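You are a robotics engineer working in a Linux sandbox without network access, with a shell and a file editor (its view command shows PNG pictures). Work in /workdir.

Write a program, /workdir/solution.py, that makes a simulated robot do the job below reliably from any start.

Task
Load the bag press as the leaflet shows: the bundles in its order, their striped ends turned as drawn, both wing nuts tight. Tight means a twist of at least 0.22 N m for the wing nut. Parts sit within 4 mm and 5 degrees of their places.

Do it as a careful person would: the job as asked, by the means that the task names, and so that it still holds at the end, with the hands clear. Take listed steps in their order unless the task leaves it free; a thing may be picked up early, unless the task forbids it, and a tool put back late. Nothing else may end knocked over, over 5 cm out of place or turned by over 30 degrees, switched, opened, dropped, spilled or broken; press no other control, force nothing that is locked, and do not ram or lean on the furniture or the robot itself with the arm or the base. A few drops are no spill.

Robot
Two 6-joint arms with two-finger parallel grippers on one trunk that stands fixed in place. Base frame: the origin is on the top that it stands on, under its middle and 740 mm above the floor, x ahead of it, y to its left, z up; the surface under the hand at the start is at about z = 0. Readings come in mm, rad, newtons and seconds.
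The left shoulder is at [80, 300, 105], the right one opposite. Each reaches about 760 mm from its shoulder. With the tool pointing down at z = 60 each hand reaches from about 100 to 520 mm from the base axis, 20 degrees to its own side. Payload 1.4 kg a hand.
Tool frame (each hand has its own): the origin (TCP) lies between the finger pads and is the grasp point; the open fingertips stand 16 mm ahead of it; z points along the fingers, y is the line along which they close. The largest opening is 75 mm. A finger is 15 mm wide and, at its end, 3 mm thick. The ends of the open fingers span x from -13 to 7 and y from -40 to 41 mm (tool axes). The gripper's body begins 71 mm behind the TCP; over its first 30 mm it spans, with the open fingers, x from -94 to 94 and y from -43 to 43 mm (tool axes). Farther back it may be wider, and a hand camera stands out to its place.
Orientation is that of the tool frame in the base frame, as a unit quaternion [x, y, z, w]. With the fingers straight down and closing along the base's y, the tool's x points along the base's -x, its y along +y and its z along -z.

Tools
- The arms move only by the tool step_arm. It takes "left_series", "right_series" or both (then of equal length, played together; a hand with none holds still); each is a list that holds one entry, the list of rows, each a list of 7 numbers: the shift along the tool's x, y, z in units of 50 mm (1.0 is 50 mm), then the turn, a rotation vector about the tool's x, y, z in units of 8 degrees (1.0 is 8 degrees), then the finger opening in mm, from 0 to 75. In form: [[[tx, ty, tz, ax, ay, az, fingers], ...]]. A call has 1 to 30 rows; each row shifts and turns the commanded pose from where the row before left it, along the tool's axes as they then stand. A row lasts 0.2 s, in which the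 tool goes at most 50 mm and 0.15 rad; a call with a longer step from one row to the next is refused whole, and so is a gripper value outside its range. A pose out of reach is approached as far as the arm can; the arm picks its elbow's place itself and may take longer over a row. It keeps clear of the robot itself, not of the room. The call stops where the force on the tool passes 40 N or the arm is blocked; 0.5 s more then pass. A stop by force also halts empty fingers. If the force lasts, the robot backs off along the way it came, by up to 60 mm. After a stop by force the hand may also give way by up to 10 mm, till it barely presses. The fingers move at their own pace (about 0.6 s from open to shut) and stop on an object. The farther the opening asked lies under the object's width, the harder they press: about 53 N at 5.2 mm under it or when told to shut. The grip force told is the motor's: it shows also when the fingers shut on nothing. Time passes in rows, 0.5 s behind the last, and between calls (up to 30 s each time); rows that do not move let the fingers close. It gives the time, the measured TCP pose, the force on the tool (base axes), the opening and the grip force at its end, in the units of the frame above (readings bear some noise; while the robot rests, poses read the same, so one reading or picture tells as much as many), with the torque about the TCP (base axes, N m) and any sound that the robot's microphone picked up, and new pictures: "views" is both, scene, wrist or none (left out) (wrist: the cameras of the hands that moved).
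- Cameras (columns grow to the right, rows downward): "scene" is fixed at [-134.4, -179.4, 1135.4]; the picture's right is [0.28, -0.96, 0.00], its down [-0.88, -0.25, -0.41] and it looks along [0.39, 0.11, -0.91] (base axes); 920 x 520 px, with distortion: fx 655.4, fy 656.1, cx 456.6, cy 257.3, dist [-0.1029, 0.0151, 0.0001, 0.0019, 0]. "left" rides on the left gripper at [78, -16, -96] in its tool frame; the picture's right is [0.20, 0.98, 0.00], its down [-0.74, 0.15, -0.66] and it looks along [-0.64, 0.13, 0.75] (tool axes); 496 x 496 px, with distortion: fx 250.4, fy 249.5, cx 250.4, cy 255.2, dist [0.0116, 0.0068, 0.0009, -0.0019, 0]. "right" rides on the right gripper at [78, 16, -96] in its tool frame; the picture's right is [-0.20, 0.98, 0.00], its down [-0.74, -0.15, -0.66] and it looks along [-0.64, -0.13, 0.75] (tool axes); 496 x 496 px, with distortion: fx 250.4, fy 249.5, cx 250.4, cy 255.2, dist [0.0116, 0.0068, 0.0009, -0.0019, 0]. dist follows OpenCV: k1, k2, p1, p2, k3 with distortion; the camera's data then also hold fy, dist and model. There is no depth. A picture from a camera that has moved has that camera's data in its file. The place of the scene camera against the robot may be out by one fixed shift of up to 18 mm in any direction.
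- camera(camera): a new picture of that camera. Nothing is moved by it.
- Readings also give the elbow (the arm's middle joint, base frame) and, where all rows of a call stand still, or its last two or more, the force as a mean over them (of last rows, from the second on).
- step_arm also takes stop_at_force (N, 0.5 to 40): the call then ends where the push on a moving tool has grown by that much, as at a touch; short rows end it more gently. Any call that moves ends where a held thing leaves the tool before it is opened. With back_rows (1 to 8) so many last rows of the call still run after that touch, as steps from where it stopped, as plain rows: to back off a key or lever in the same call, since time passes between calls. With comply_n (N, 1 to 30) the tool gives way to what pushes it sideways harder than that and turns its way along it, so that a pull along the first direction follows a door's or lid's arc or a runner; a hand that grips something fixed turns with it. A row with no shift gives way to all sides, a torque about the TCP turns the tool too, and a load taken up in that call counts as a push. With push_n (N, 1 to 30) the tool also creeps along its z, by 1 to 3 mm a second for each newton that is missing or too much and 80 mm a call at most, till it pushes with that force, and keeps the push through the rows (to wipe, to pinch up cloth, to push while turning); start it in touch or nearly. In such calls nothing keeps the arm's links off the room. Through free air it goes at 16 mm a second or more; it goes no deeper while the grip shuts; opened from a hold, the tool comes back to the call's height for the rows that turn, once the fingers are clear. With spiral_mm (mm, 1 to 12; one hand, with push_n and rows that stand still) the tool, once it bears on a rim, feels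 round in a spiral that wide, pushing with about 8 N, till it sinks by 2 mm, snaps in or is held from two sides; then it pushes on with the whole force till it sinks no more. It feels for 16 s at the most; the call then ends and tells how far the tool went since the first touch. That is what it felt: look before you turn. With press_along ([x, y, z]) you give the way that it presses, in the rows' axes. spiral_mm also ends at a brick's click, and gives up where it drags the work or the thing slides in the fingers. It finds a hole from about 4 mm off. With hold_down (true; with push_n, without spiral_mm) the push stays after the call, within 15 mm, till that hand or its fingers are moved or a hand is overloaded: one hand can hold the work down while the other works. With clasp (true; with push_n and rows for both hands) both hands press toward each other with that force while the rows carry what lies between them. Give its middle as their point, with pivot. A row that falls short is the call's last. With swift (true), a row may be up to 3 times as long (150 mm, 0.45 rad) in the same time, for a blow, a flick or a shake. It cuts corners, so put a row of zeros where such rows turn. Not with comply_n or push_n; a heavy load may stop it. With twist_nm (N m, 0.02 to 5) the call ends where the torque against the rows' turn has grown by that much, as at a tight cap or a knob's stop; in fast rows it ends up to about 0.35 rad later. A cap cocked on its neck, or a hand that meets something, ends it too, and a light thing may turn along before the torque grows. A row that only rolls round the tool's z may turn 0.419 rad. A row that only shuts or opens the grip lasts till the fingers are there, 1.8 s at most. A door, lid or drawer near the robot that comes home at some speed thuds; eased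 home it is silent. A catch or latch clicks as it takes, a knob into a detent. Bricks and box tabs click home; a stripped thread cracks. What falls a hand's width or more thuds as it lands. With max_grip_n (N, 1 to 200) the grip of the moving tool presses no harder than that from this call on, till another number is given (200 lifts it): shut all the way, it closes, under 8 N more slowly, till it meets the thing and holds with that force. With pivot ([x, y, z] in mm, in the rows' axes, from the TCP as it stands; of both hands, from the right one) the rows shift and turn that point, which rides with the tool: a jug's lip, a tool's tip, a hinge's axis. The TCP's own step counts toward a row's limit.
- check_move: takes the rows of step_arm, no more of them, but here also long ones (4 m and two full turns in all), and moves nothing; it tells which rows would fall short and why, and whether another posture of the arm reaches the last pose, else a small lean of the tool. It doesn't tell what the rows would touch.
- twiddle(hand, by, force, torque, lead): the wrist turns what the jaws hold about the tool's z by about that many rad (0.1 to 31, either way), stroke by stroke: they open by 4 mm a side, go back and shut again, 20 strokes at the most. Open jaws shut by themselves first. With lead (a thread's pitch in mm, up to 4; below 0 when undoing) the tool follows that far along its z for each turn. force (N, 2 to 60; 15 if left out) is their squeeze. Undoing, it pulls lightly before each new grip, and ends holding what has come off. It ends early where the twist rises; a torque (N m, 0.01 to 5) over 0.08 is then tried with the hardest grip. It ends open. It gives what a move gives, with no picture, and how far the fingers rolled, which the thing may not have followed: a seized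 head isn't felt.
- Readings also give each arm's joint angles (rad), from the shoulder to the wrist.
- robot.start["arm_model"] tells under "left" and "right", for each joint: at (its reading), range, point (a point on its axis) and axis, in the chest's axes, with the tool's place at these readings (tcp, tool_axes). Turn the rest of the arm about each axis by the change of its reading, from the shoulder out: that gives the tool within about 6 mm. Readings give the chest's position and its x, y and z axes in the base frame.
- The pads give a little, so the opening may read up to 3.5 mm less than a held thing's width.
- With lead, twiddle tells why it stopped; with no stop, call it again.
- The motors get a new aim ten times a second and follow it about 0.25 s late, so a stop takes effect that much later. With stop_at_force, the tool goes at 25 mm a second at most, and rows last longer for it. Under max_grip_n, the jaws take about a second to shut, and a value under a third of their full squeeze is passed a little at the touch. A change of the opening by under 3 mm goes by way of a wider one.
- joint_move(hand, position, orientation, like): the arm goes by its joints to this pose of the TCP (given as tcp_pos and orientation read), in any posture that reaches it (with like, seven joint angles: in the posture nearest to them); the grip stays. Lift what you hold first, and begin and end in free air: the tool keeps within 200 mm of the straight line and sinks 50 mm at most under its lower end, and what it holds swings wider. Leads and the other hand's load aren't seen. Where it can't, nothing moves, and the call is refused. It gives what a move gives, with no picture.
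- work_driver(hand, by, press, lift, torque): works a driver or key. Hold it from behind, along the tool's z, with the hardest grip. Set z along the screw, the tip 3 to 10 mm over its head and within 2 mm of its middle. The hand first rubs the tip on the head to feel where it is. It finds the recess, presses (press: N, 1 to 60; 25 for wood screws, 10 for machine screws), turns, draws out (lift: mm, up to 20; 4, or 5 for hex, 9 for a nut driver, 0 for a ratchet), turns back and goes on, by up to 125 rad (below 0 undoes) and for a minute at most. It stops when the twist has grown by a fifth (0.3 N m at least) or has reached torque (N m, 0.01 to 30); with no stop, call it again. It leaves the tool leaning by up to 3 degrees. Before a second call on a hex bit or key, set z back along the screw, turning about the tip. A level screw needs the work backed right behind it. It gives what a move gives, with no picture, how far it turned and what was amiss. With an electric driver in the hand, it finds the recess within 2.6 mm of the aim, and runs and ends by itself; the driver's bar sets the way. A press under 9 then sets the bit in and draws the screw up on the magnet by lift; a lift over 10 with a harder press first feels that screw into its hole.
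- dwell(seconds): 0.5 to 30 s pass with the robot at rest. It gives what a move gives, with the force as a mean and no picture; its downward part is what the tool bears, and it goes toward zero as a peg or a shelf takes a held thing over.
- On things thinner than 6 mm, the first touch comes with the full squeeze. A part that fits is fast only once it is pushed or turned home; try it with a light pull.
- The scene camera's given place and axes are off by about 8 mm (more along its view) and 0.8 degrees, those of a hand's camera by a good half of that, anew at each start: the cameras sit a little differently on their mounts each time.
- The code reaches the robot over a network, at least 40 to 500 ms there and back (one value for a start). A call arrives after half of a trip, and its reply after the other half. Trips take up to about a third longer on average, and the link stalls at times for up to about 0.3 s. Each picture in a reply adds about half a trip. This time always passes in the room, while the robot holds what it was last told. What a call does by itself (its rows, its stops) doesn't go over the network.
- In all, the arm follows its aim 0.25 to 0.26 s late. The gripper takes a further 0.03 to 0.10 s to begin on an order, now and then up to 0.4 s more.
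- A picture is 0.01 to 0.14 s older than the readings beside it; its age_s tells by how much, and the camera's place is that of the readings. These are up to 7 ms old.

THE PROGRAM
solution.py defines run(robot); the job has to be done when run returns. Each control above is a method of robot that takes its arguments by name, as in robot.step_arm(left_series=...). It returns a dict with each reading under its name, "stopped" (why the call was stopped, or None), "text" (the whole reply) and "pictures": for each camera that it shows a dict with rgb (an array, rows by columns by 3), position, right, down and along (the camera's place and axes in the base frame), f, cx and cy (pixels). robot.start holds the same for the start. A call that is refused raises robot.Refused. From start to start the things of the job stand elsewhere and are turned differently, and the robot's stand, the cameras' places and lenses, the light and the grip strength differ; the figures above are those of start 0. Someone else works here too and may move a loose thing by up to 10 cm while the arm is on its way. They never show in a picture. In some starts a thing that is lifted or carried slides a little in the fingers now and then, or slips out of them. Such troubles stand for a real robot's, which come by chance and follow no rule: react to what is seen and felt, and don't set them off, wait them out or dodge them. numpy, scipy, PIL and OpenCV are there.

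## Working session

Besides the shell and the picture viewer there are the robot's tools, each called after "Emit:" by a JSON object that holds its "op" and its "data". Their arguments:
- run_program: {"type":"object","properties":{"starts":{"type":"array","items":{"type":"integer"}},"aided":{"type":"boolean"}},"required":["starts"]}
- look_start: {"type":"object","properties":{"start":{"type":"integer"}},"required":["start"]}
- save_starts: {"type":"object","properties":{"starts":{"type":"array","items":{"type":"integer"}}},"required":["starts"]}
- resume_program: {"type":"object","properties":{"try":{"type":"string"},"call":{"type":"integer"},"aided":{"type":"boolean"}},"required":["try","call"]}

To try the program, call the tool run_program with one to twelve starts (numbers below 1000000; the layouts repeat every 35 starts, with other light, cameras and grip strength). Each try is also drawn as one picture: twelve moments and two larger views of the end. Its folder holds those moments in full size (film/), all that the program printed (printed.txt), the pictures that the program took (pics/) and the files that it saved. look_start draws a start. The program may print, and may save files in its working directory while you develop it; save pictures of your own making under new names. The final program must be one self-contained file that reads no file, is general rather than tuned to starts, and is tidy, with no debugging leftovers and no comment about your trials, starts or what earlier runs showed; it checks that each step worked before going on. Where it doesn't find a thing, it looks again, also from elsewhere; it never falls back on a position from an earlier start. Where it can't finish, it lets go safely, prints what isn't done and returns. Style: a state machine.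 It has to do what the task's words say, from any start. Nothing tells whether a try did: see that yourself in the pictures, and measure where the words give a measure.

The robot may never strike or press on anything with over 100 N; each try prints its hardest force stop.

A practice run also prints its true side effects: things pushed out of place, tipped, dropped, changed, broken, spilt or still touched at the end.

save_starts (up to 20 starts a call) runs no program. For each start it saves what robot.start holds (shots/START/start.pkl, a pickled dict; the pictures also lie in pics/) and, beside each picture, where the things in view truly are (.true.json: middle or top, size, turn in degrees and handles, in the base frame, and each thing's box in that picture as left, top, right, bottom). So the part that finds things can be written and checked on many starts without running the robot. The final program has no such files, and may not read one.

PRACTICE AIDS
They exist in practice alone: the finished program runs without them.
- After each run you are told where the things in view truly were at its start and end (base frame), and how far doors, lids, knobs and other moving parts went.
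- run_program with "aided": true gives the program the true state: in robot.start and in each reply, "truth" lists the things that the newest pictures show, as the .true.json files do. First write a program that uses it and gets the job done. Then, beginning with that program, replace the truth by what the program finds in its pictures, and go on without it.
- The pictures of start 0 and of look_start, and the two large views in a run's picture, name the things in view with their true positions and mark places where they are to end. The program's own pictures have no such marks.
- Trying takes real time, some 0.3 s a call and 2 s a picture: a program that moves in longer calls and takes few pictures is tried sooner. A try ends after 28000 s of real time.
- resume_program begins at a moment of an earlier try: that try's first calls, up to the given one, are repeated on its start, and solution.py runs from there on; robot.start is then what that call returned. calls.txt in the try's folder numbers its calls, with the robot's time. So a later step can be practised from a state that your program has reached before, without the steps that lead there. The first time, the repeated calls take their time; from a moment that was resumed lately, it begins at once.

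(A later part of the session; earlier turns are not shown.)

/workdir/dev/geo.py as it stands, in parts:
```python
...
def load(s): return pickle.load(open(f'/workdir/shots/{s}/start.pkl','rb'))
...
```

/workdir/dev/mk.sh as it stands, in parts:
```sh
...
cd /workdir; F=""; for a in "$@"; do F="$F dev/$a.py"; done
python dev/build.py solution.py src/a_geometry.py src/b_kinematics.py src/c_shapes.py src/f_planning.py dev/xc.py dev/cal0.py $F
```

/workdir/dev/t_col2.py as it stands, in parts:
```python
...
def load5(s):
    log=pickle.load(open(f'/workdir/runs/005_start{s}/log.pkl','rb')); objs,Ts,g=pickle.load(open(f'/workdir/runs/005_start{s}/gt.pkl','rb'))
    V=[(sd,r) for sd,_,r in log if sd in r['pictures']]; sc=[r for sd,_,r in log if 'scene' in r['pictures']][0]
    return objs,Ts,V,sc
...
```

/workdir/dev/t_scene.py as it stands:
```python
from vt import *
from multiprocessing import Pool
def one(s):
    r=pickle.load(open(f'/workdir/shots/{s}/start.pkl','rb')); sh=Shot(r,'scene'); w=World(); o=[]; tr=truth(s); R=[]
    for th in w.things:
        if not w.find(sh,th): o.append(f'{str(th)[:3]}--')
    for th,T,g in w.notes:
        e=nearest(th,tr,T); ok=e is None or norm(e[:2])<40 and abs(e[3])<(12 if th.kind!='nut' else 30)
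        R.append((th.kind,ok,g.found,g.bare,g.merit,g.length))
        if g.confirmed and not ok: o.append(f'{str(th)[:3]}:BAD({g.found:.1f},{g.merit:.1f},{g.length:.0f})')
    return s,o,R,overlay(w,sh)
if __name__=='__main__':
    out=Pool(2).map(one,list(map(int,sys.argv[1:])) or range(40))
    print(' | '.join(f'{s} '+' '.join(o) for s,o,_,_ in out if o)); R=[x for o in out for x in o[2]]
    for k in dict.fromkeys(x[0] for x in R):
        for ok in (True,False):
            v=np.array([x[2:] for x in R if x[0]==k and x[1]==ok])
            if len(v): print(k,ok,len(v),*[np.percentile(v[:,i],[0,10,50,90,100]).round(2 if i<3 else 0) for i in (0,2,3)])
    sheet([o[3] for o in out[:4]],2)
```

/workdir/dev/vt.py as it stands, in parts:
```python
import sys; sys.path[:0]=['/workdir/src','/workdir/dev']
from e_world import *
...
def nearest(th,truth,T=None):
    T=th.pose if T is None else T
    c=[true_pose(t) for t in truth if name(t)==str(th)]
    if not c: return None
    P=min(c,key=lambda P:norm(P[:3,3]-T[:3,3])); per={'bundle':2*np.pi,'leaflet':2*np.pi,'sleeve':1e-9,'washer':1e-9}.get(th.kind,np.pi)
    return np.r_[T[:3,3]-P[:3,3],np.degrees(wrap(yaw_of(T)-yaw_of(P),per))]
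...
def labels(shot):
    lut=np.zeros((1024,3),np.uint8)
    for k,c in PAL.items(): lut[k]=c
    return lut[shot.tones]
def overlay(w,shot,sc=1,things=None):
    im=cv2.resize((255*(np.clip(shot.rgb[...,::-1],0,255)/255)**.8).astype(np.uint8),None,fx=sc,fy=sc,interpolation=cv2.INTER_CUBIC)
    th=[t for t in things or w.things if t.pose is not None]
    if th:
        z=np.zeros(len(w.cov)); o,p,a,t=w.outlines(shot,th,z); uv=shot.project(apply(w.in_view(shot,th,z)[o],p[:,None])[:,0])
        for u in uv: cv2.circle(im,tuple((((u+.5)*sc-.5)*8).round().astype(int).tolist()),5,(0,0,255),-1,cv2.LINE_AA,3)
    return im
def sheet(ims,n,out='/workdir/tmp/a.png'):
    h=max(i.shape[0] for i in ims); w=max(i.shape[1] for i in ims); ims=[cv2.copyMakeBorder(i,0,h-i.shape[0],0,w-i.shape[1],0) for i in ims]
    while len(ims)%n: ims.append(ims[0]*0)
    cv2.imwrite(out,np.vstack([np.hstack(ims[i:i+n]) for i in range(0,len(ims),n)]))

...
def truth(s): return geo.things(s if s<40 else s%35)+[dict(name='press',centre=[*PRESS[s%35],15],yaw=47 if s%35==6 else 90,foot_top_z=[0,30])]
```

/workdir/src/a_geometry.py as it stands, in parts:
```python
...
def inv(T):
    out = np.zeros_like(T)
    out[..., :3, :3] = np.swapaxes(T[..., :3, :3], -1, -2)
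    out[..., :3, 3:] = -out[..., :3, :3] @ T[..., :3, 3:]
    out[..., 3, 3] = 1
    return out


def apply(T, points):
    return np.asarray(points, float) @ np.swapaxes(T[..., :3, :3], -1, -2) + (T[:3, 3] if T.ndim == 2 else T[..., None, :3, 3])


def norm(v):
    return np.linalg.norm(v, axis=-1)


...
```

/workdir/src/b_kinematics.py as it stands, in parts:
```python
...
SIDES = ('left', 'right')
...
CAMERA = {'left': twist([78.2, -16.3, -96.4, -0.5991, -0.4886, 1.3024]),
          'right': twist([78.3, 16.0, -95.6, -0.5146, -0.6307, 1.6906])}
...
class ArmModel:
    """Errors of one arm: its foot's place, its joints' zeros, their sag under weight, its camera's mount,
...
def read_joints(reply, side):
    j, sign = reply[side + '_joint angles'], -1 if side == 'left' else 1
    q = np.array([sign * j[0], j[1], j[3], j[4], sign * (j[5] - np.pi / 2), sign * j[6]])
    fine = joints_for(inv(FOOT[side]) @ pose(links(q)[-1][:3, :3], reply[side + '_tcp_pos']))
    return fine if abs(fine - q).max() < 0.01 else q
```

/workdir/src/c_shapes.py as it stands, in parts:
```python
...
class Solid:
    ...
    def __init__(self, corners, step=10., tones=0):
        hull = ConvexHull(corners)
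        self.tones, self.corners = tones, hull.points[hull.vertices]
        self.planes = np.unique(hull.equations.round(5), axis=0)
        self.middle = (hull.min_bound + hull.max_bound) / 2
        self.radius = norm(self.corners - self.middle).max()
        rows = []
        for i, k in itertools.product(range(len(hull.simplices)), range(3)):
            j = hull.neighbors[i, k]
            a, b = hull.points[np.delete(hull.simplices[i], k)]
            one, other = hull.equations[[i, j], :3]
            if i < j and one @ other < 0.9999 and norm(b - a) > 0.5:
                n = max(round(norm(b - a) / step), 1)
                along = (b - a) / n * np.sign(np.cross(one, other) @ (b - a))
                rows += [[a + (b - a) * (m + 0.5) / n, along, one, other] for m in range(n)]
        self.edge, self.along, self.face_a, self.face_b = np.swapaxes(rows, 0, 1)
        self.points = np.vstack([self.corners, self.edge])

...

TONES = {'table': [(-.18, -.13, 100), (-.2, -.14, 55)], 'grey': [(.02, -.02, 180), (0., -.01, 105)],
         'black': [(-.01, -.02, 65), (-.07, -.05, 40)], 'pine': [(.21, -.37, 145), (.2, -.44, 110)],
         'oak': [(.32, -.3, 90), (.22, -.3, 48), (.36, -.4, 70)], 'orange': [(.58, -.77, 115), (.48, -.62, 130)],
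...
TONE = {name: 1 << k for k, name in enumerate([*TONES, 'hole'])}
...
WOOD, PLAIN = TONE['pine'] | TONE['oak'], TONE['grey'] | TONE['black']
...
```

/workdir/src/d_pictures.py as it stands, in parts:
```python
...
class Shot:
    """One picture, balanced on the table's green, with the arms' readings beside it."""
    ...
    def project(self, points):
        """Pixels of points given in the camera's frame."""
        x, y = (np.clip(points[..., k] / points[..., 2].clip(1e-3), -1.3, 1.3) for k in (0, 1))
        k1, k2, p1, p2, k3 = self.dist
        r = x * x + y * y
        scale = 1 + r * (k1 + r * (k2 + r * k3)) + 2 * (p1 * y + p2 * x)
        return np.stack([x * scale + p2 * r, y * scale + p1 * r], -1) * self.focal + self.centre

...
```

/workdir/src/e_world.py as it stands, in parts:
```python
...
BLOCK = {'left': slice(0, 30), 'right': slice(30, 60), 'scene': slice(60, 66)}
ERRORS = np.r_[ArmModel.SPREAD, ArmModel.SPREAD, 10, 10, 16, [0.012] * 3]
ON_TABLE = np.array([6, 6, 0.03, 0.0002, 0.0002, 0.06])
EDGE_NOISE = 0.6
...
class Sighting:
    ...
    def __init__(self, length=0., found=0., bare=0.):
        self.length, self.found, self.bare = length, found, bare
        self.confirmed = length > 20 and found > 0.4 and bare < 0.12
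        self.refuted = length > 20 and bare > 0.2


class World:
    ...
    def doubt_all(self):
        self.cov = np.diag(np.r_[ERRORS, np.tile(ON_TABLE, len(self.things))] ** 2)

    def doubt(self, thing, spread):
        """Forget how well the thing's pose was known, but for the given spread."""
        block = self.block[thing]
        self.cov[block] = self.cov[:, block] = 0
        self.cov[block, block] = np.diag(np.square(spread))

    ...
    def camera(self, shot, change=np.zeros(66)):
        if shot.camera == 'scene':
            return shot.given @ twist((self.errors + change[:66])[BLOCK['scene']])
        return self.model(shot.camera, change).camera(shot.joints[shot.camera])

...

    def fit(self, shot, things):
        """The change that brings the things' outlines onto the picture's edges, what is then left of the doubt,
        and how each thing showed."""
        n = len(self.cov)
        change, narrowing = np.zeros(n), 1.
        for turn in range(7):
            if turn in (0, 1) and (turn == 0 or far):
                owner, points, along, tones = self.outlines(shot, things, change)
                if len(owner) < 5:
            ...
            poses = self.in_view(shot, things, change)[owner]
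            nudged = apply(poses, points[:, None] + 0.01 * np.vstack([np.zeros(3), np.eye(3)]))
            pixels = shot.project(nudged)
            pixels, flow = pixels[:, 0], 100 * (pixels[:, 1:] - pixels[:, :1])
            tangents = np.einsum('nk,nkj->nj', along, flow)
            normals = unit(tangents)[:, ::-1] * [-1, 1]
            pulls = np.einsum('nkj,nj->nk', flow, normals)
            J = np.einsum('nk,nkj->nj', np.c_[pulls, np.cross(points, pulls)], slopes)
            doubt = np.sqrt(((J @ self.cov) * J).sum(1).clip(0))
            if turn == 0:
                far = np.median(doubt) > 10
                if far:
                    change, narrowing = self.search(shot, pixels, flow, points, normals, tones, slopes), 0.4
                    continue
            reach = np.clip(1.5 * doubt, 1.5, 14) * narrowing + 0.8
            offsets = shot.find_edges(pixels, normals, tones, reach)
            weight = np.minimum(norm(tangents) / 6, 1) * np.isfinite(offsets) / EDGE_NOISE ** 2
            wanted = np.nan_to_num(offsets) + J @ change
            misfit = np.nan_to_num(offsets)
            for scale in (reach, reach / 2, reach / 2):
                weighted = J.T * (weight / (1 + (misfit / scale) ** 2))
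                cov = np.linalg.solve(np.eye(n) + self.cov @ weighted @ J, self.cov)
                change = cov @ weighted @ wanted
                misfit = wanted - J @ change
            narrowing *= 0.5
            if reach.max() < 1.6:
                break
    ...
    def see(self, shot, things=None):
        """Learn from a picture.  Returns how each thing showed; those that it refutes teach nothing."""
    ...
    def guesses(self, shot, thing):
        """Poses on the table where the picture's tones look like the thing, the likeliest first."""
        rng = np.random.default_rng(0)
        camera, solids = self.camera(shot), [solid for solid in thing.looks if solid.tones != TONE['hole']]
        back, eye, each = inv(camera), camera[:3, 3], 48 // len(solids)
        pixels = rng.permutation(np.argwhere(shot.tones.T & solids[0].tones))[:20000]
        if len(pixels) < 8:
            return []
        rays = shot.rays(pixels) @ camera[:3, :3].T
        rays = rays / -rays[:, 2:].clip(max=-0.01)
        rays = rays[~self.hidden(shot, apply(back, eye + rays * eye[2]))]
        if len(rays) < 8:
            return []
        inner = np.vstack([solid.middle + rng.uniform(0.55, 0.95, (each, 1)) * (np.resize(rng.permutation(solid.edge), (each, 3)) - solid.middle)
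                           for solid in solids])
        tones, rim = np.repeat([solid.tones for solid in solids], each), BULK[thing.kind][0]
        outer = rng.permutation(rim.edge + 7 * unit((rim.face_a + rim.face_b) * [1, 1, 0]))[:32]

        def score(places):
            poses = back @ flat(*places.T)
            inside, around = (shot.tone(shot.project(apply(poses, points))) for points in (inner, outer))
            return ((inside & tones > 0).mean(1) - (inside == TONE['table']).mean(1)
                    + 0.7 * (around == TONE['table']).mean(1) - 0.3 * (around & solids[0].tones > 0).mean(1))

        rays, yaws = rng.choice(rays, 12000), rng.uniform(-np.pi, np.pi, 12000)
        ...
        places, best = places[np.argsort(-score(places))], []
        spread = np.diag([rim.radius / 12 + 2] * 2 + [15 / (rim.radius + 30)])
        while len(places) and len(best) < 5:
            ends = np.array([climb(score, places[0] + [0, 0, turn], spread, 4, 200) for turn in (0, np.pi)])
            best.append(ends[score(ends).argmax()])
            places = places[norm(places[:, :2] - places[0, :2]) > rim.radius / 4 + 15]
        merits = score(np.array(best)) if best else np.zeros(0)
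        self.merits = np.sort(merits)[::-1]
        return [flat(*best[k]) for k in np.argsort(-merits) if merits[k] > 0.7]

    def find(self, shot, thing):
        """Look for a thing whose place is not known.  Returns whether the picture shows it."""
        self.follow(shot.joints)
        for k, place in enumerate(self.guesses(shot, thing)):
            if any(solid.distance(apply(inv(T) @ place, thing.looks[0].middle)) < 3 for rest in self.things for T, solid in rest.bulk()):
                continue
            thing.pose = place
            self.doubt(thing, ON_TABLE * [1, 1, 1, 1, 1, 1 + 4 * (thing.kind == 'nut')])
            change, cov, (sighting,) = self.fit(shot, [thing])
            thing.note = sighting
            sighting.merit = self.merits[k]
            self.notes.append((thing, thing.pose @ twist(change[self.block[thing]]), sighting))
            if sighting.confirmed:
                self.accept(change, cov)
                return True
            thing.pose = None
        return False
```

```bash
cd /workdir && export OMP_NUM_THREADS=1 && python - <<'E'
p='src/e_world.py'; s=open(p).read()
s=s.replace('''            return ((inside & tones > 0).mean(1) - (inside''','''            return ((inside & tones > 0) @ telling / telling.sum() - (inside''')
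s=s.replace('''        outer = rng.permutation(rim.edge +''','''        telling = np.where(tones & PLAIN, 0.25, 1.)
        outer = rng.permutation(rim.edge +''')
s=s.replace("if merits[k] > 0.7]","if merits[k] > (1.35 if tones[0] & PLAIN else 0.9)]")
s=s.replace("found > 0.4 and","found > 0.5 and")
open(p,'w').write(s)
E
sed -i 's/        if g.confirmed and not ok: o.append(f.{str(th)\[:3\]}:BAD({g.found:.1f},{g.merit:.1f},{g.length:.0f}).)/        if g.confirmed and not ok: o.append(f"{str(th)[:3]}:BAD({e[0]:.0f},{e[1]:.0f},{e[3]:.0f})")/; s/norm(e\[:2\])<40/norm(e[:2])<(75 if s in(5,13,33) else 40)/' dev/t_scene.py; time python dev/t_scene.py; python - <<'E'
import sys; sys.path[:0]=['/workdir/dev']
from vt import *
for s in (5,13,33,0):
    r=pickle.load(open(f'/workdir/shots/{s}/start.pkl','rb')); sh=Shot(r,'scene'); w=World()
    for th in w.things: w.find(sh,th)
    print(s,sh.given[:3,3],[nearest(t,truth(s))[:2].round().tolist() for t in w.things if t.pose is not None and t.kind in('nut','washer','bundle')])
E
```

```text
0 pin-- boa-- lea-- rea-- was-- | 1 ora-- bea-- lea-- rea-- sle-- | 2 pin-- boa-- bea-- lea-- rea-- | 3 pin-- boa-- lea-- rea-- sle-- sle-- | 4 pur-- bea-- lea-- rea-- was-- sle-- sle-- | 5 ora-- bea-- lea-- rea-- was-- sle-- sle-- | 6 pur-- was-- sle-- sle-- pre:BAD(-1,47,-2) | 7 pre-- lea-- rea-- nut-- was-- was-- sle-- sle-- | 8 ora-- pin-- bea-- lea-- sle-- | 9 boa-- boa-- lea-- | 10 ora-- nut-- | 11 pin-- boa-- boa-- lea-- rea-- was-- sle-- sle-- | 12 pin-- boa-- lea-- rea-- | 13 lea-- | 14 ora-- pin-- bea-- sle-- | 15 boa-- lea-- rea-- | 16 ora-- pur-- bea-- lea-- was-- sle-- sle-- | 17 pin-- | 18 bea-- lea-- nut-- was-- sle-- | 19 pin-- boa-- bea-- rea-- | 20 ora-- pur-- bea-- lea-- was-- sle-- | 21 pin-- lea-- rea-- sle-- | 22 boa-- lea--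 rea-- nut-- was-- sle-- | 23 lea-- nut-- nut-- was-- | 24 ora-- rea-- was-- sle-- sle-- | 25 ora-- lea-- was-- sle-- sle-- | 26 bea-- lea-- nut-- was-- sle-- rea:BAD(-13,38,0) | 27 pin-- bea-- boa:BAD(-46,-108,-18) | 28 ora-- lea-- was-- | 29 ora-- lea-- was-- bea:BAD(-68,-3,-1) | 30 ora-- pur-- bea-- lea-- rea-- | 31 ora-- bea-- sle-- | 32 bea-- sle-- sle-- | 33 pin-- lea-- rea-- was-- was-- | 34 pin-- lea-- rea-- was-- sle-- | 35 bea-- lea-- rea-- was-- boa:BAD(-113,-119,12) | 36 pin-- lea-- rea-- sle-- sle-- | 37 pin-- boa-- boa-- lea-- rea-- was-- sle-- sle-- | 38 ora-- bea-- lea-- sle-- | 39 pur-- bea-- lea-- was-- was-- sle-- sle--
press True 38 [0.64 0.67 0.73 0.8  0.87] [0.96 1.16 1.28 1.41 1.45] [202. 350. 508. 545. 630.]
press False 2 [0.32 0.36 0.5  0.65 0.68] [1.05 1.06 1.11 1.16 1.17] [144. 160. 227. 293. 310.]
bundle True 85 [0.59 0.77 0.9  0.95 1.  ] [0.94 1.12 1.44 1.61 1.68] [ 47. 153. 270. 351. 427.]
bundle False 1 [0.4 0.4 0.4 0.4 0.4] [0.97 0.97 0.97 0.97 0.97] [57. 57. 57. 57. 57.]
board True 67 [0.57 0.76 1.   1.   1.  ] [1.02 1.23 1.66 1.7  1.7 ] [ 70. 104. 232. 321. 408.]
board False 12 [0.45 0.48 0.6  0.88 0.92] [0.91 0.96 1.19 1.52 1.53] [ 73.  73. 111. 259. 337.]
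beam True 23 [0.7  0.76 0.98 1.   1.  ] [1.01 1.04 1.51 1.67 1.7 ] [ 49.  68. 229. 358. 504.]
beam False 5 [0.27 0.3  0.37 0.75 0.96] [1.01 1.01 1.03 1.12 1.13] [ 56.  78. 252. 259. 259.]
leaflet True 9 [0.52 0.58 0.65 0.87 0.9 ] [0.92 0.93 1.   1.13 1.17] [462. 576. 694. 759. 857.]
leaflet False 172 [0.01 0.04 0.07 0.15 0.25] [0.93 0.95 1.09 1.27 1.42] [226. 399. 555. 721. 936.]
ream True 30 [0.41 0.45 0.53 0.64 0.98] [1.16 1.23 1.37 1.42 1.49] [186. 277. 487. 561. 632.]
ream False 47 [0.03 0.06 0.19 0.29 0.7 ] [0.91 0.92 0.97 1.11 1.29] [ 55. 219. 466. 670. 794.]
nut True 74 [0.57 0.71 0.85 0.92 1.  ] [1.28 1.51 1.66 1.7  1.7 ] [ 7. 56. 70. 76. 84.]
washer True 58 [0.53 0.9  1.   1.   1.  ] [1.5 1.7 1.7 1.7 1.7] [27. 44. 54. 58. 60.]
washer False 3 [0.   0.12 0.62 0.62 0.62] [1.37 1.38 1.45 1.45 1.45] [15. 15. 15. 38. 44.]
sleeve True 77 [0.49 0.61 0.83 1.   1.  ] [1.37 1.46 1.64 1.7  1.7 ] [28. 34. 43. 47. 60.]
sleeve False 11 [0.   0.   0.19 0.27 1.  ] [1.36 1.36 1.4  1.51 1.51] [ 0.  0. 48. 61. 61.]
5 [-260.8  459.6  873.9] [[5.0, 9.0], [5.0, 11.0], [6.0, 11.0], [6.0, 12.0], [6.0, 12.0]]
13 [  61.9 -158.8 1242.9] [[10.0, -7.0], [10.0, -9.0], [11.0, -7.0], [10.0, -10.0], [10.0, -10.0], [10.0, -9.0], [10.0, -9.0]]
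33 [  158.7 -1097.2   521.4] [[9.0, 26.0], [9.0, 26.0], [7.0, 25.0], [8.0, 26.0]]
0 [-134.4 -179.4 1135.4] [[-7.0, -17.0], [-5.0, -17.0], [-5.0, -18.0], [-3.0, -19.0], [-2.0, -19.0]]
real	0m46.382s
user	1m26.820s
sys	0m3.716s
```

```bash
cd /workdir && export OMP_NUM_THREADS=1 && python - <<'E'
p='src/c_shapes.py'; s=open(p).read()
s=s.replace("self.tones, self.corners = tones, hull.points[hull.vertices]","self.tones, self.corners, self.area = tones, hull.points[hull.vertices], hull.area")
open(p,'w').write(s)
p='src/e_world.py'; s=open(p).read()
s=s.replace("telling = np.where(tones & PLAIN, 0.25, 1.)","telling, area = np.where(tones & PLAIN, 0.25, 1.), np.repeat([solid.area for solid in solids], each)")
s=s.replace("- (inside == TONE['table']).mean(1)\n","- 1.5 * (inside == TONE['table']) @ area / area.sum()\n")
s=s.replace("ON_TABLE = np.array([6, 6, 0.03, 0.0002, 0.0002, 0.06])","ON_TABLE = np.array([100, 100, 0.03, 0.0002, 0.0002, 0.5])")
s=s.replace("def fit(self, shot, things):","def fit(self, shot, things, within=np.inf):")
s=s.replace("doubt = np.sqrt(((J @ self.cov) * J).sum(1).clip(0))","doubt = np.sqrt(((J @ self.cov) * J).sum(1).clip(0, within ** 2))")
s=s.replace("* np.isfinite(offsets) / EDGE_NOISE ** 2\n","* np.isfinite(offsets)\n            weight /= EDGE_NOISE ** 2 * (1 + np.bincount(owner, weight)[owner] / 40)\n")
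s=s.replace("self.doubt(thing, ON_TABLE * [1, 1, 1, 1, 1, 1 + 4 * (thing.kind == 'nut')])","self.doubt(thing, ON_TABLE)")
s=s.replace("self.fit(shot, [thing])\n","self.fit(shot, [thing], within=3.)\n")
open(p,'w').write(s)
E
sed -i 's/(75 if s in(5,13,33) else 40)/50/' dev/t_scene.py; time python dev/t_scene.py 0 12 15 33 $(seq 1 11) 13 14 $(seq 16 32) 34
```

```text
0 pin-- boa-- rea-- | 12 pin-- boa-- lea-- rea-- was-- | 15 boa-- lea-- rea-- was-- sle-- | 33 pin-- lea-- rea-- was-- was-- | 1 ora-- bea-- rea-- sle-- | 2 pin-- boa-- bea-- rea-- sle-- | 3 pin-- boa-- rea-- sle-- sle-- | 4 pur-- bea-- rea-- was-- sle-- sle-- | 5 ora-- bea-- lea-- rea-- was-- sle-- sle-- | 6 pur-- was-- sle-- sle-- pre:BAD(-17,63,-1) | 7 pre-- lea-- rea-- nut-- was-- was-- sle-- sle-- | 8 ora-- pin-- bea-- rea-- sle-- | 9 boa-- boa-- lea-- | 10 ora-- pur-- nut-- | 11 pin-- boa-- lea-- rea-- was-- sle-- sle-- | 13 lea-- was-- sle-- | 14 ora-- pin-- bea-- sle-- | 16 ora-- pur-- bea-- was-- | 17 pin-- | 18 bea-- lea-- nut-- was-- sle-- | 19 boa-- bea-- rea-- | 20 ora-- pur-- bea-- lea-- rea-- sle-- | 21 pin-- lea-- rea-- | 22 lea-- rea-- nut-- was-- was-- sle-- | 23 nut-- nut-- was-- | 24 rea-- was-- was-- sle-- sle-- bea:BAD(388,814,-2) | 25 ora-- lea-- was-- sle-- sle-- | 26 bea-- nut-- was-- sle-- | 27 pin-- bea-- was-- was-- boa:BAD(-49,-117,-18) | 28 ora-- lea-- rea-- was-- sle-- | 29 ora-- was-- was-- bea:BAD(-52,-11,-3) | 30 ora-- pur-- boa-- bea-- rea-- was-- | 31 ora-- bea-- sle-- | 32 bea-- sle-- | 34 pin-- rea-- sle-- sle--
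press True 34 [0.61 0.68 0.73 0.8  0.84] [0.98 1.2  1.29 1.42 1.45] [202. 288. 509. 548. 631.]
press False 1 [0.71 0.71 0.71 0.71 0.71] [1.18 1.18 1.18 1.18 1.18] [144. 144. 144. 144. 144.]
bundle True 75 [0.58 0.77 0.9  0.95 1.  ] [0.91 1.1  1.45 1.62 1.68] [ 73. 142. 273. 354. 414.]
board True 64 [0.54 0.74 1.   1.   1.  ] [0.98 1.17 1.65 1.7  1.7 ] [ 50. 104. 229. 325. 406.]
board False 1 [0.92 0.92 0.92 0.92 0.92] [0.95 0.95 0.95 0.95 0.95] [265. 265. 265. 265. 265.]
beam True 21 [0.71 0.79 1.   1.   1.  ] [1.03 1.08 1.57 1.66 1.7 ] [ 16. 101. 228. 360. 504.]
beam False 4 [0.24 0.32 0.6  0.91 1.  ] [0.95 0.98 1.04 1.09 1.11] [ 23.  32.  67. 179. 221.]
leaflet True 22 [0.47 0.57 0.63 0.86 0.91] [0.91 0.92 1.03 1.13 1.21] [455. 571. 685. 885. 939.]
leaflet False 79 [0.01 0.04 0.08 0.17 0.27] [0.9  0.93 1.06 1.23 1.28] [230. 382. 511. 684. 806.]
nut True 66 [0.   0.72 0.84 0.92 1.  ] [1.11 1.5  1.64 1.7  1.7 ] [ 0. 49. 70. 77. 84.]
washer True 44 [0.74 1.   1.   1.   1.  ] [1.51 1.7  1.7  1.7  1.7 ] [21. 44. 55. 59. 62.]
sleeve True 67 [0.53 0.61 0.85 1.   1.  ] [1.38 1.44 1.63 1.7  1.7 ] [32. 35. 43. 48. 60.]
sleeve False 8 [0.06 0.06 0.25 1.   1.  ] [1.36 1.36 1.39 1.45 1.45] [ 9.  9. 48. 51. 51.]
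ream True 28 [0.16 0.39 0.54 0.74 1.  ] [1.08 1.19 1.35 1.41 1.49] [177. 278. 448. 569. 627.]
ream False 9 [0.   0.06 0.16 0.31 0.37] [0.91 0.92 1.   1.09 1.11] [198. 243. 336. 647. 718.]
real	0m42.008s
user	1m11.060s
sys	0m3.024s
```

View /workdir/tmp/a.png

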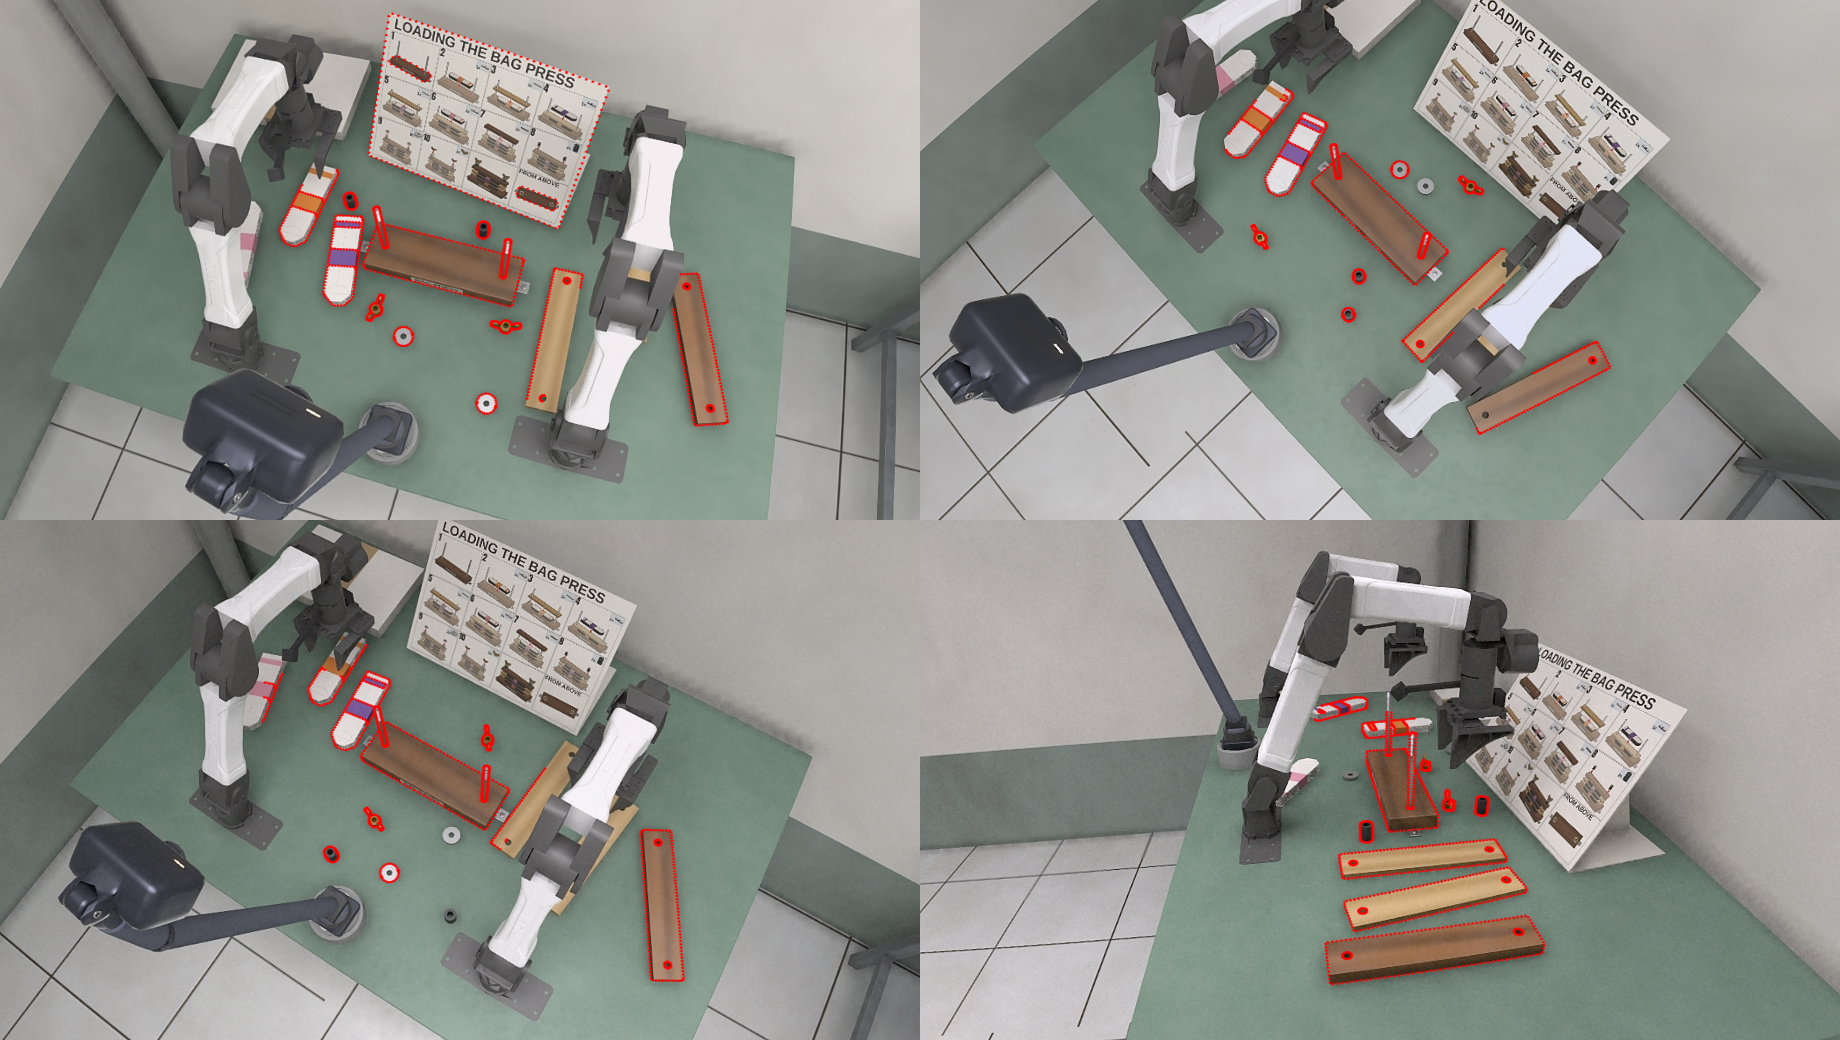

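```bash
cd /workdir && export OMP_NUM_THREADS=1 && python - <<'E'
p='src/e_world.py'; s=open(p).read()
s=s.replace('''        pixels = rng.permutation(np.argwhere(shot.tones.T & solids[0].tones))[:20000]
        if len(pixels) < 8:
            return []
        rays = shot.rays(pixels) @ camera[:3, :3].T
''','''        _, blobs, stats, _ = cv2.connectedComponentsWithStats(np.uint8(shot.tones.T & solids[0].tones > 0))
        sizes = stats[blobs, cv2.CC_STAT_AREA]
        pixels = np.argwhere((blobs > 0) & (sizes > 20) & (rng.random(sizes.shape) < 400 / sizes))
        if len(pixels) < 8:
            return []
        rays = shot.rays(pixels) @ camera[:3, :3].T
''')
s=s.replace('''            return ((inside & tones > 0) @ telling / telling.sum() - 1.5 * (inside == TONE['table']) @ area / area.sum()
                    + 0.7 * (around == TONE['table']).mean(1) - 0.3 * (around & solids[0].tones > 0).mean(1))''',
'''            return ((inside & tones > 0) @ telling / telling.sum() * (1 + 0.7 * (around == TONE['table']).mean(1))
                    - 1.5 * (inside == TONE['table']) @ area / area.sum() - 0.3 * (around & solids[0].tones > 0).mean(1))''')
s=s.replace("(1.35 if tones[0] & PLAIN else 0.9)","(1.35 if tones[0] & PLAIN else 0.8)")
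open(p,'w').write(s)
E
time python dev/t_scene.py
```

```text
0 pin-- boa-- rea-- | 1 ora-- bea-- rea-- sle-- | 2 pin-- boa-- bea-- rea-- sle-- | 3 pin-- boa-- rea-- sle-- sle-- | 4 pur-- bea-- rea-- sle-- sle-- | 5 ora-- bea-- rea-- sle-- sle-- | 6 pur-- was-- sle-- sle-- pre:BAD(-15,62,-1) | 7 pre-- lea-- rea-- nut-- sle-- sle-- was:BAD(277,269,-0) | 8 ora-- pin-- bea-- rea-- sle-- | 9 boa-- boa-- lea-- | 10 ora-- pur-- nut-- | 11 pin-- boa-- rea-- sle-- sle-- | 12 pin-- boa-- rea-- | 13 lea-- nut-- sle-- | 14 ora-- bea-- sle-- | 15 ora-- boa-- rea-- sle-- | 16 ora-- pur-- bea-- sle-- sle-- | 17 pin-- | 18 bea-- rea-- nut-- was-- sle-- boa:BAD(272,565,-73) | 19 boa-- bea-- rea-- | 20 ora-- pur-- bea-- sle-- | 21 pin-- boa-- lea-- rea-- sle-- | 22 lea-- rea-- nut-- was-- | 23 nut-- nut-- | 24 ora-- was-- sle-- sle-- | 25 ora-- lea-- was-- sle-- sle-- | 26 bea-- lea-- nut-- sle-- | 27 pin-- boa-- | 28 ora-- was-- sle-- | 29 ora-- pur-- was-- | 30 ora-- pur-- boa-- bea-- rea-- | 31 ora-- bea-- sle-- | 32 bea-- sle-- sle-- | 33 pin-- lea-- rea-- was-- was-- | 34 pin-- rea-- sle-- | 35 boa-- rea-- | 36 pin-- rea-- nut-- sle-- sle-- | 37 lea-- rea-- sle-- | 38 ora-- bea-- sle-- sle-- pin:BAD(13,23,178) | 39 pur-- bea-- rea-- was-- sle-- sle--
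press True 39 [0.51 0.67 0.73 0.8  0.83] [0.94 1.1  1.2  1.29 1.41] [209. 279. 510. 546. 631.]
press False 4 [0.1  0.16 0.36 0.62 0.69] [0.84 0.88 1.07 1.23 1.26] [143. 168. 259. 389. 430.]
bundle True 84 [0.64 0.79 0.91 0.95 1.  ] [0.86 1.01 1.4  1.57 1.68] [ 49. 146. 267. 352. 427.]
bundle False 2 [0.51 0.52 0.53 0.54 0.54] [0.89 0.92 1.03 1.15 1.18] [112. 129. 200. 271. 289.]
board True 69 [0.6  0.78 1.   1.   1.  ] [0.94 1.09 1.63 1.7  1.7 ] [ 35.  85. 229. 322. 405.]
board False 10 [0.13 0.37 0.53 0.62 0.63] [0.8  0.94 1.02 1.11 1.4 ] [ 62.  73. 193. 277. 277.]
beam True 26 [0.69 0.83 1.   1.   1.  ] [0.87 1.   1.47 1.63 1.66] [ 19.  52. 226. 355. 504.]
beam False 5 [0.27 0.27 0.3  0.43 0.49] [0.82 0.87 0.96 1.   1.01] [ 32. 118. 249. 252. 252.]
leaflet True 32 [0.46 0.55 0.62 0.84 0.9 ] [0.82 0.94 0.99 1.07 1.13] [374. 543. 676. 885. 939.]
leaflet False 43 [0.02 0.04 0.11 0.16 0.21] [0.81 0.84 0.97 1.1  1.18] [316. 375. 531. 667. 717.]
ream True 32 [0.12 0.37 0.51 0.67 1.  ] [0.8  1.15 1.36 1.43 1.5 ] [115. 223. 466. 555. 619.]
ream False 11 [0.08 0.08 0.11 0.23 0.27] [0.8  0.81 0.85 0.89 0.92] [157. 183. 524. 617. 656.]
nut True 73 [0.61 0.72 0.84 0.92 0.95] [0.9  1.44 1.64 1.69 1.7 ] [ 9. 56. 70. 77. 84.]
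washer True 76 [0.   0.86 1.   1.   1.  ] [1.51 1.7  1.7  1.7  1.7 ] [ 0. 41. 52. 58. 62.]
washer False 1 [0.71 0.71 0.71 0.71 0.71] [1.41 1.41 1.41 1.41 1.41] [28. 28. 28. 28. 28.]
sleeve True 75 [0.54 0.61 0.84 1.   1.  ] [1.35 1.38 1.57 1.7  1.7 ] [ 8. 34. 44. 47. 60.]
sleeve False 7 [0.16 0.16 0.21 0.59 1.  ] [1.36 1.36 1.36 1.39 1.42] [12. 33. 48. 61. 61.]
real	0m43.366s
user	1m20.375s
sys	0m4.187s
```

```bash
cd /workdir && export OMP_NUM_THREADS=1 && cat > dev/t_crop.py <<'E'
from vt import *
ims=[]
for s in (3,4,5,6,11,16,24,25,36,38,39,15):
    r=pickle.load(open(f'/workdir/shots/{s}/start.pkl','rb')); sh=Shot(r,'scene'); w=World()
    for th in w.things: w.find(sh,th)
    for th,T,g in [n for n in w.notes if n[0].kind=='sleeve' and not n[2].confirmed][:1]:
        u=sh.project(apply(inv(w.camera(sh))@T,[0,0,15])).astype(int); th.pose=T; print(s,'%.2f %.2f'%(g.found,g.bare),end=' | ')
        o=overlay(w,sh,5,[th])[(u[1]-16)*5:(u[1]+16)*5,(u[0]-16)*5:(u[0]+16)*5]; l=cv2.resize(labels(sh)[u[1]-16:u[1]+16,u[0]-16:u[0]+16],None,fx=5,fy=5,interpolation=0); ims.append(np.hstack([o,l]))
sheet(ims,4)
E
python dev/t_crop.py
```

```text
3 0.70 0.30 | 4 0.68 0.32 | 5 0.62 0.29 | 6 0.85 0.00 | 11 0.32 0.03 | 16 0.87 0.13 | 25 0.60 0.31 | 36 0.82 0.18 | 38 0.74 0.23 | 15 1.00 0.00 | 
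```

View /workdir/tmp/a.png

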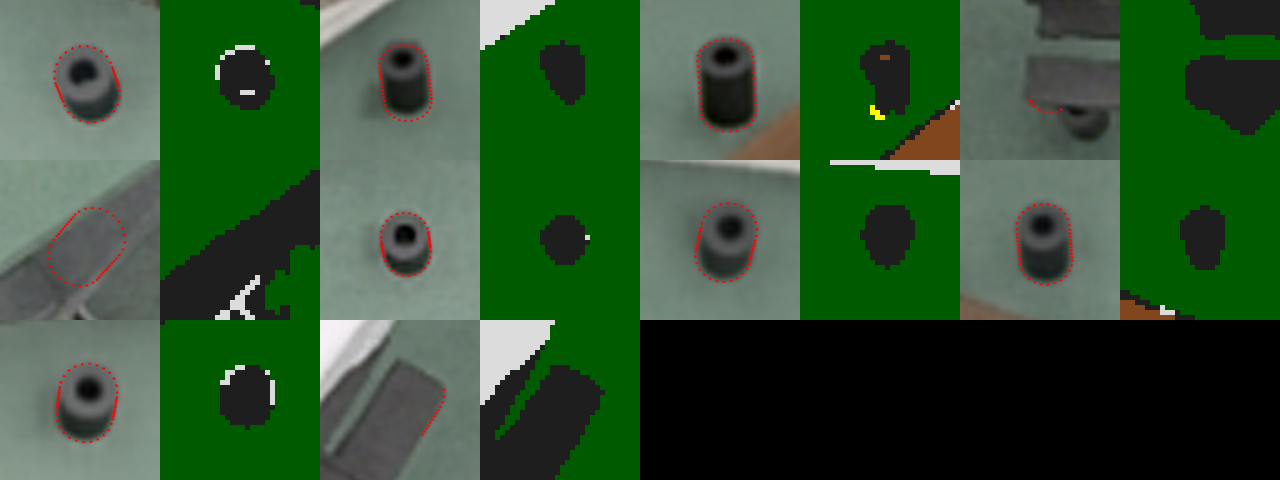

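```bash
cd /workdir && export OMP_NUM_THREADS=1 && python - <<'E'
p='src/c_shapes.py'; s=open(p).read()
s=s.replace("(-.2, -.14, 55)]","(-.2, -.14, 72)]").replace("[(-.01, -.02, 65), (-.07, -.05, 40)]","[(-.01, -.02, 65), (-.07, -.05, 50), (-.17, -.14, 36), (0., -.05, 25)]")
open(p,'w').write(s)
p='src/e_world.py'; s=open(p).read()
s=s.replace("(1.35 if tones[0]","(1.45 if tones[0]")
open(p,'w').write(s)
E
python dev/t_scene.py | grep -E "sle|was" | tail -5 | cut -c1-1500
cat > dev/t_cal.py <<'E'
from t_col2 import *
def pick(V,side,n):
    idx=[k for k,(sd,r) in enumerate(V) if sd==side]; Q=np.array([read_joints(V[k][1],side) for k in idx]); ch=[0]
    while len(ch)<n: ch.append(int(np.min([norm(Q-Q[c]) for c in ch],0).argmax()))
    return [idx[c] for c in ch]
def camerr(w,V,Ts,ks):
    E=[]
    for k in ks:
        sd,r=V[k]; m=ArmModel(sd,np.r_[w.errors[BLOCK[sd]][:24],np.zeros(6)]); C=m.camera(read_joints(r,sd)); tip=apply(inv(CAMERA[sd]),[0,0,0.])
        E.append(apply(C,tip)-apply(Ts[k],tip))
    return np.array(E)
if __name__=='__main__':
 for s in map(int,sys.argv[2:]):
    objs,Ts,V,sc=load5(s); w=World(); sh=Shot(sc,'scene'); t0=time.time()
    miss=[str(t)[:3] for t in w.things if not w.find(sh,t)]; print(s,'missing',miss)
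    ks=[k for side in SIDES for k in pick(V,side,int(sys.argv[1]))]; shots=[Shot(V[k][1],V[k][0]) for k in ks]
    for ps in range(2):
        o=[]
        for x in shots+[sh]:
            g=w.see(x); o.append('%d/%d/%d'%(sum(a.confirmed for a in g.values()),sum(a.length>20 for a in g.values()),sum(a.refuted for a in g.values())))
        print(' '.join(o),'%.1fs'%(time.time()-t0))
        for side in SIDES:
            E=camerr(w,V,Ts,[k for k in range(len(V)) if V[k][0]==side]); print('  ',side,'mean',E.mean(0),'sd',E.std(0),end='')
        print()
        if ps==0: w.doubt_all()
E
python dev/t_cal.py 8 0 1 3 12
```

```text
0 pin-- boa-- rea-- | 1 ora-- bea-- rea-- | 2 pin-- boa-- bea-- rea-- sle-- | 3 pin-- boa-- rea-- sle-- | 4 pur-- bea-- rea-- | 5 ora-- bea-- rea-- | 6 pur-- was-- sle-- sle-- pre:BAD(-15,62,-1) | 7 pre-- lea-- rea-- nut-- was-- sle-- sle-- | 8 ora-- pin-- bea-- rea-- sle-- | 9 boa-- boa-- | 10 ora-- pur-- rea-- nut-- | 11 pin-- boa-- rea-- | 12 pin-- boa-- lea-- rea-- | 13 boa-- lea-- rea-- nut-- sle-- | 14 ora-- bea-- | 15 ora-- boa-- rea-- sle-- | 16 ora-- pur-- bea-- rea-- | 17 pin-- | 18 bea-- lea-- rea-- nut-- was-- sle-- boa:BAD(272,566,-73) | 19 boa-- bea-- rea-- | 20 ora-- pur-- bea-- rea-- | 21 pin-- lea-- rea-- | 22 lea-- rea-- nut-- was-- | 23 nut-- nut-- | 24 ora-- rea-- nut-- was-- sle-- | 25 ora-- lea-- was-- sle-- | 26 bea-- lea-- nut-- | 27 pin-- boa-- rea-- | 28 ora-- rea-- was-- | 29 ora-- rea-- was-- | 30 ora-- pur-- boa-- bea-- rea-- | 31 ora-- bea-- lea-- | 32 bea-- | 33 pin-- lea-- rea-- was-- | 34 pin-- rea-- | 35 boa-- rea-- | 36 pin-- rea-- nut-- | 37 pin-- lea-- rea-- sle-- | 38 ora-- pin-- bea-- rea-- sle-- | 39 pur-- bea-- rea-- was-- sle--
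washer True 74 [0.   0.93 1.   1.   1.  ] [1.5 1.7 1.7 1.7 1.7] [ 0. 41. 51. 58. 62.]
sleeve True 66 [0.6  0.76 1.   1.   1.  ] [1.49 1.54 1.62 1.7  1.7 ] [12. 34. 43. 47. 60.]
0 missing ['rea']
10/10/0 9/11/0 10/12/0 9/10/0 9/12/2 10/13/1 9/9/0 10/11/1 3/4/0 9/11/2 10/10/0 10/11/0 6/6/0 9/9/0 11/12/1 9/11/1 14/14/0 4.1s
   left mean [-9.22 -1.93 -0.24] sd [0.69 0.56 0.37]   right mean [-10.36  -2.85   0.14] sd [0.63 0.47 0.32]
9/9/0 9/10/0 10/12/0 8/10/0 8/12/2 10/13/3 9/9/0 8/11/0 2/4/1 9/12/1 9/9/0 9/11/1 2/6/1 8/8/0 9/12/2 10/12/0 12/14/1 6.4s
   left mean [  8.39 -10.21  -0.29] sd [2.16 1.21 0.37]   right mean [  0.1  -11.25   0.32] sd [2.9  1.33 0.51]
1 missing ['rea']
10/10/0 14/14/0 10/11/0 10/10/0 9/11/1 12/12/0 11/11/0 8/9/0 3/3/0 11/12/1 11/11/0 10/11/0 5/6/0 11/11/0 8/10/1 10/12/1 14/14/0 4.2s
   left mean [14.87 -1.14 -0.84] sd [0.84 0.66 0.3 ]   right mean [15.67 -0.14 -0.32] sd [0.65 0.41 0.47]
10/10/0 13/14/0 10/11/0 11/11/0 10/11/1 12/12/0 10/11/0 9/9/0 3/4/0 11/12/0 11/11/0 10/11/0 5/6/0 10/11/0 8/10/1 10/12/0 13/14/0 5.9s
   left mean [11.58  3.49 -0.6 ] sd [1.4  0.97 0.37]   right mean [17.72  4.3  -0.42] sd [2.09 0.95 0.35]
3 missing ['rea', 'sle']
9/11/0 11/11/0 10/11/1 10/11/1 9/11/2 11/12/1 7/10/0 8/10/1 4/4/0 8/11/2 10/10/0 11/11/0 6/8/1 11/12/1 10/12/2 8/11/2 13/13/0 4.6s
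   left mean [16.62 -6.73 -0.38] sd [0.89 0.61 0.33]   right mean [15.14 -6.32  0.27] sd [0.7  0.51 0.3 ]
11/11/0 11/11/0 9/12/2 10/11/1 9/11/2 11/12/1 6/10/0 8/10/2 4/4/0 8/11/2 8/10/0 11/11/0 7/8/1 11/12/0 9/12/2 9/11/0 12/13/0 7.1s
   left mean [11.71 -1.04 -0.29] sd [0.91 0.59 0.32]   right mean [15.6  -1.55  0.23] sd [1.26 0.52 0.28]
12 missing ['rea']
8/10/0 9/10/0 5/9/3 9/12/2 7/11/2 9/12/1 7/9/1 7/9/0 4/4/0 7/11/1 9/10/0 11/12/1 7/7/0 10/11/0 10/13/0 9/11/0 14/14/0 4.5s
   left mean [-9.12 15.98  0.66] sd [1.15 0.8  0.59]   right mean [-4.01 17.36  1.35] sd [5.29 6.18 3.37]
11/11/0 11/11/0 5/9/2 8/12/2 7/11/2 8/12/3 7/9/2 6/9/2 4/4/0 9/12/0 9/10/0 9/12/0 5/7/0 8/11/1 8/13/0 10/11/0 14/14/0 6.7s
   left mean [-8.76 16.05  0.59] sd [1.1  0.79 0.56]   right mean [-2.83 15.94  1.33] sd [5.19 6.31 3.49]
```

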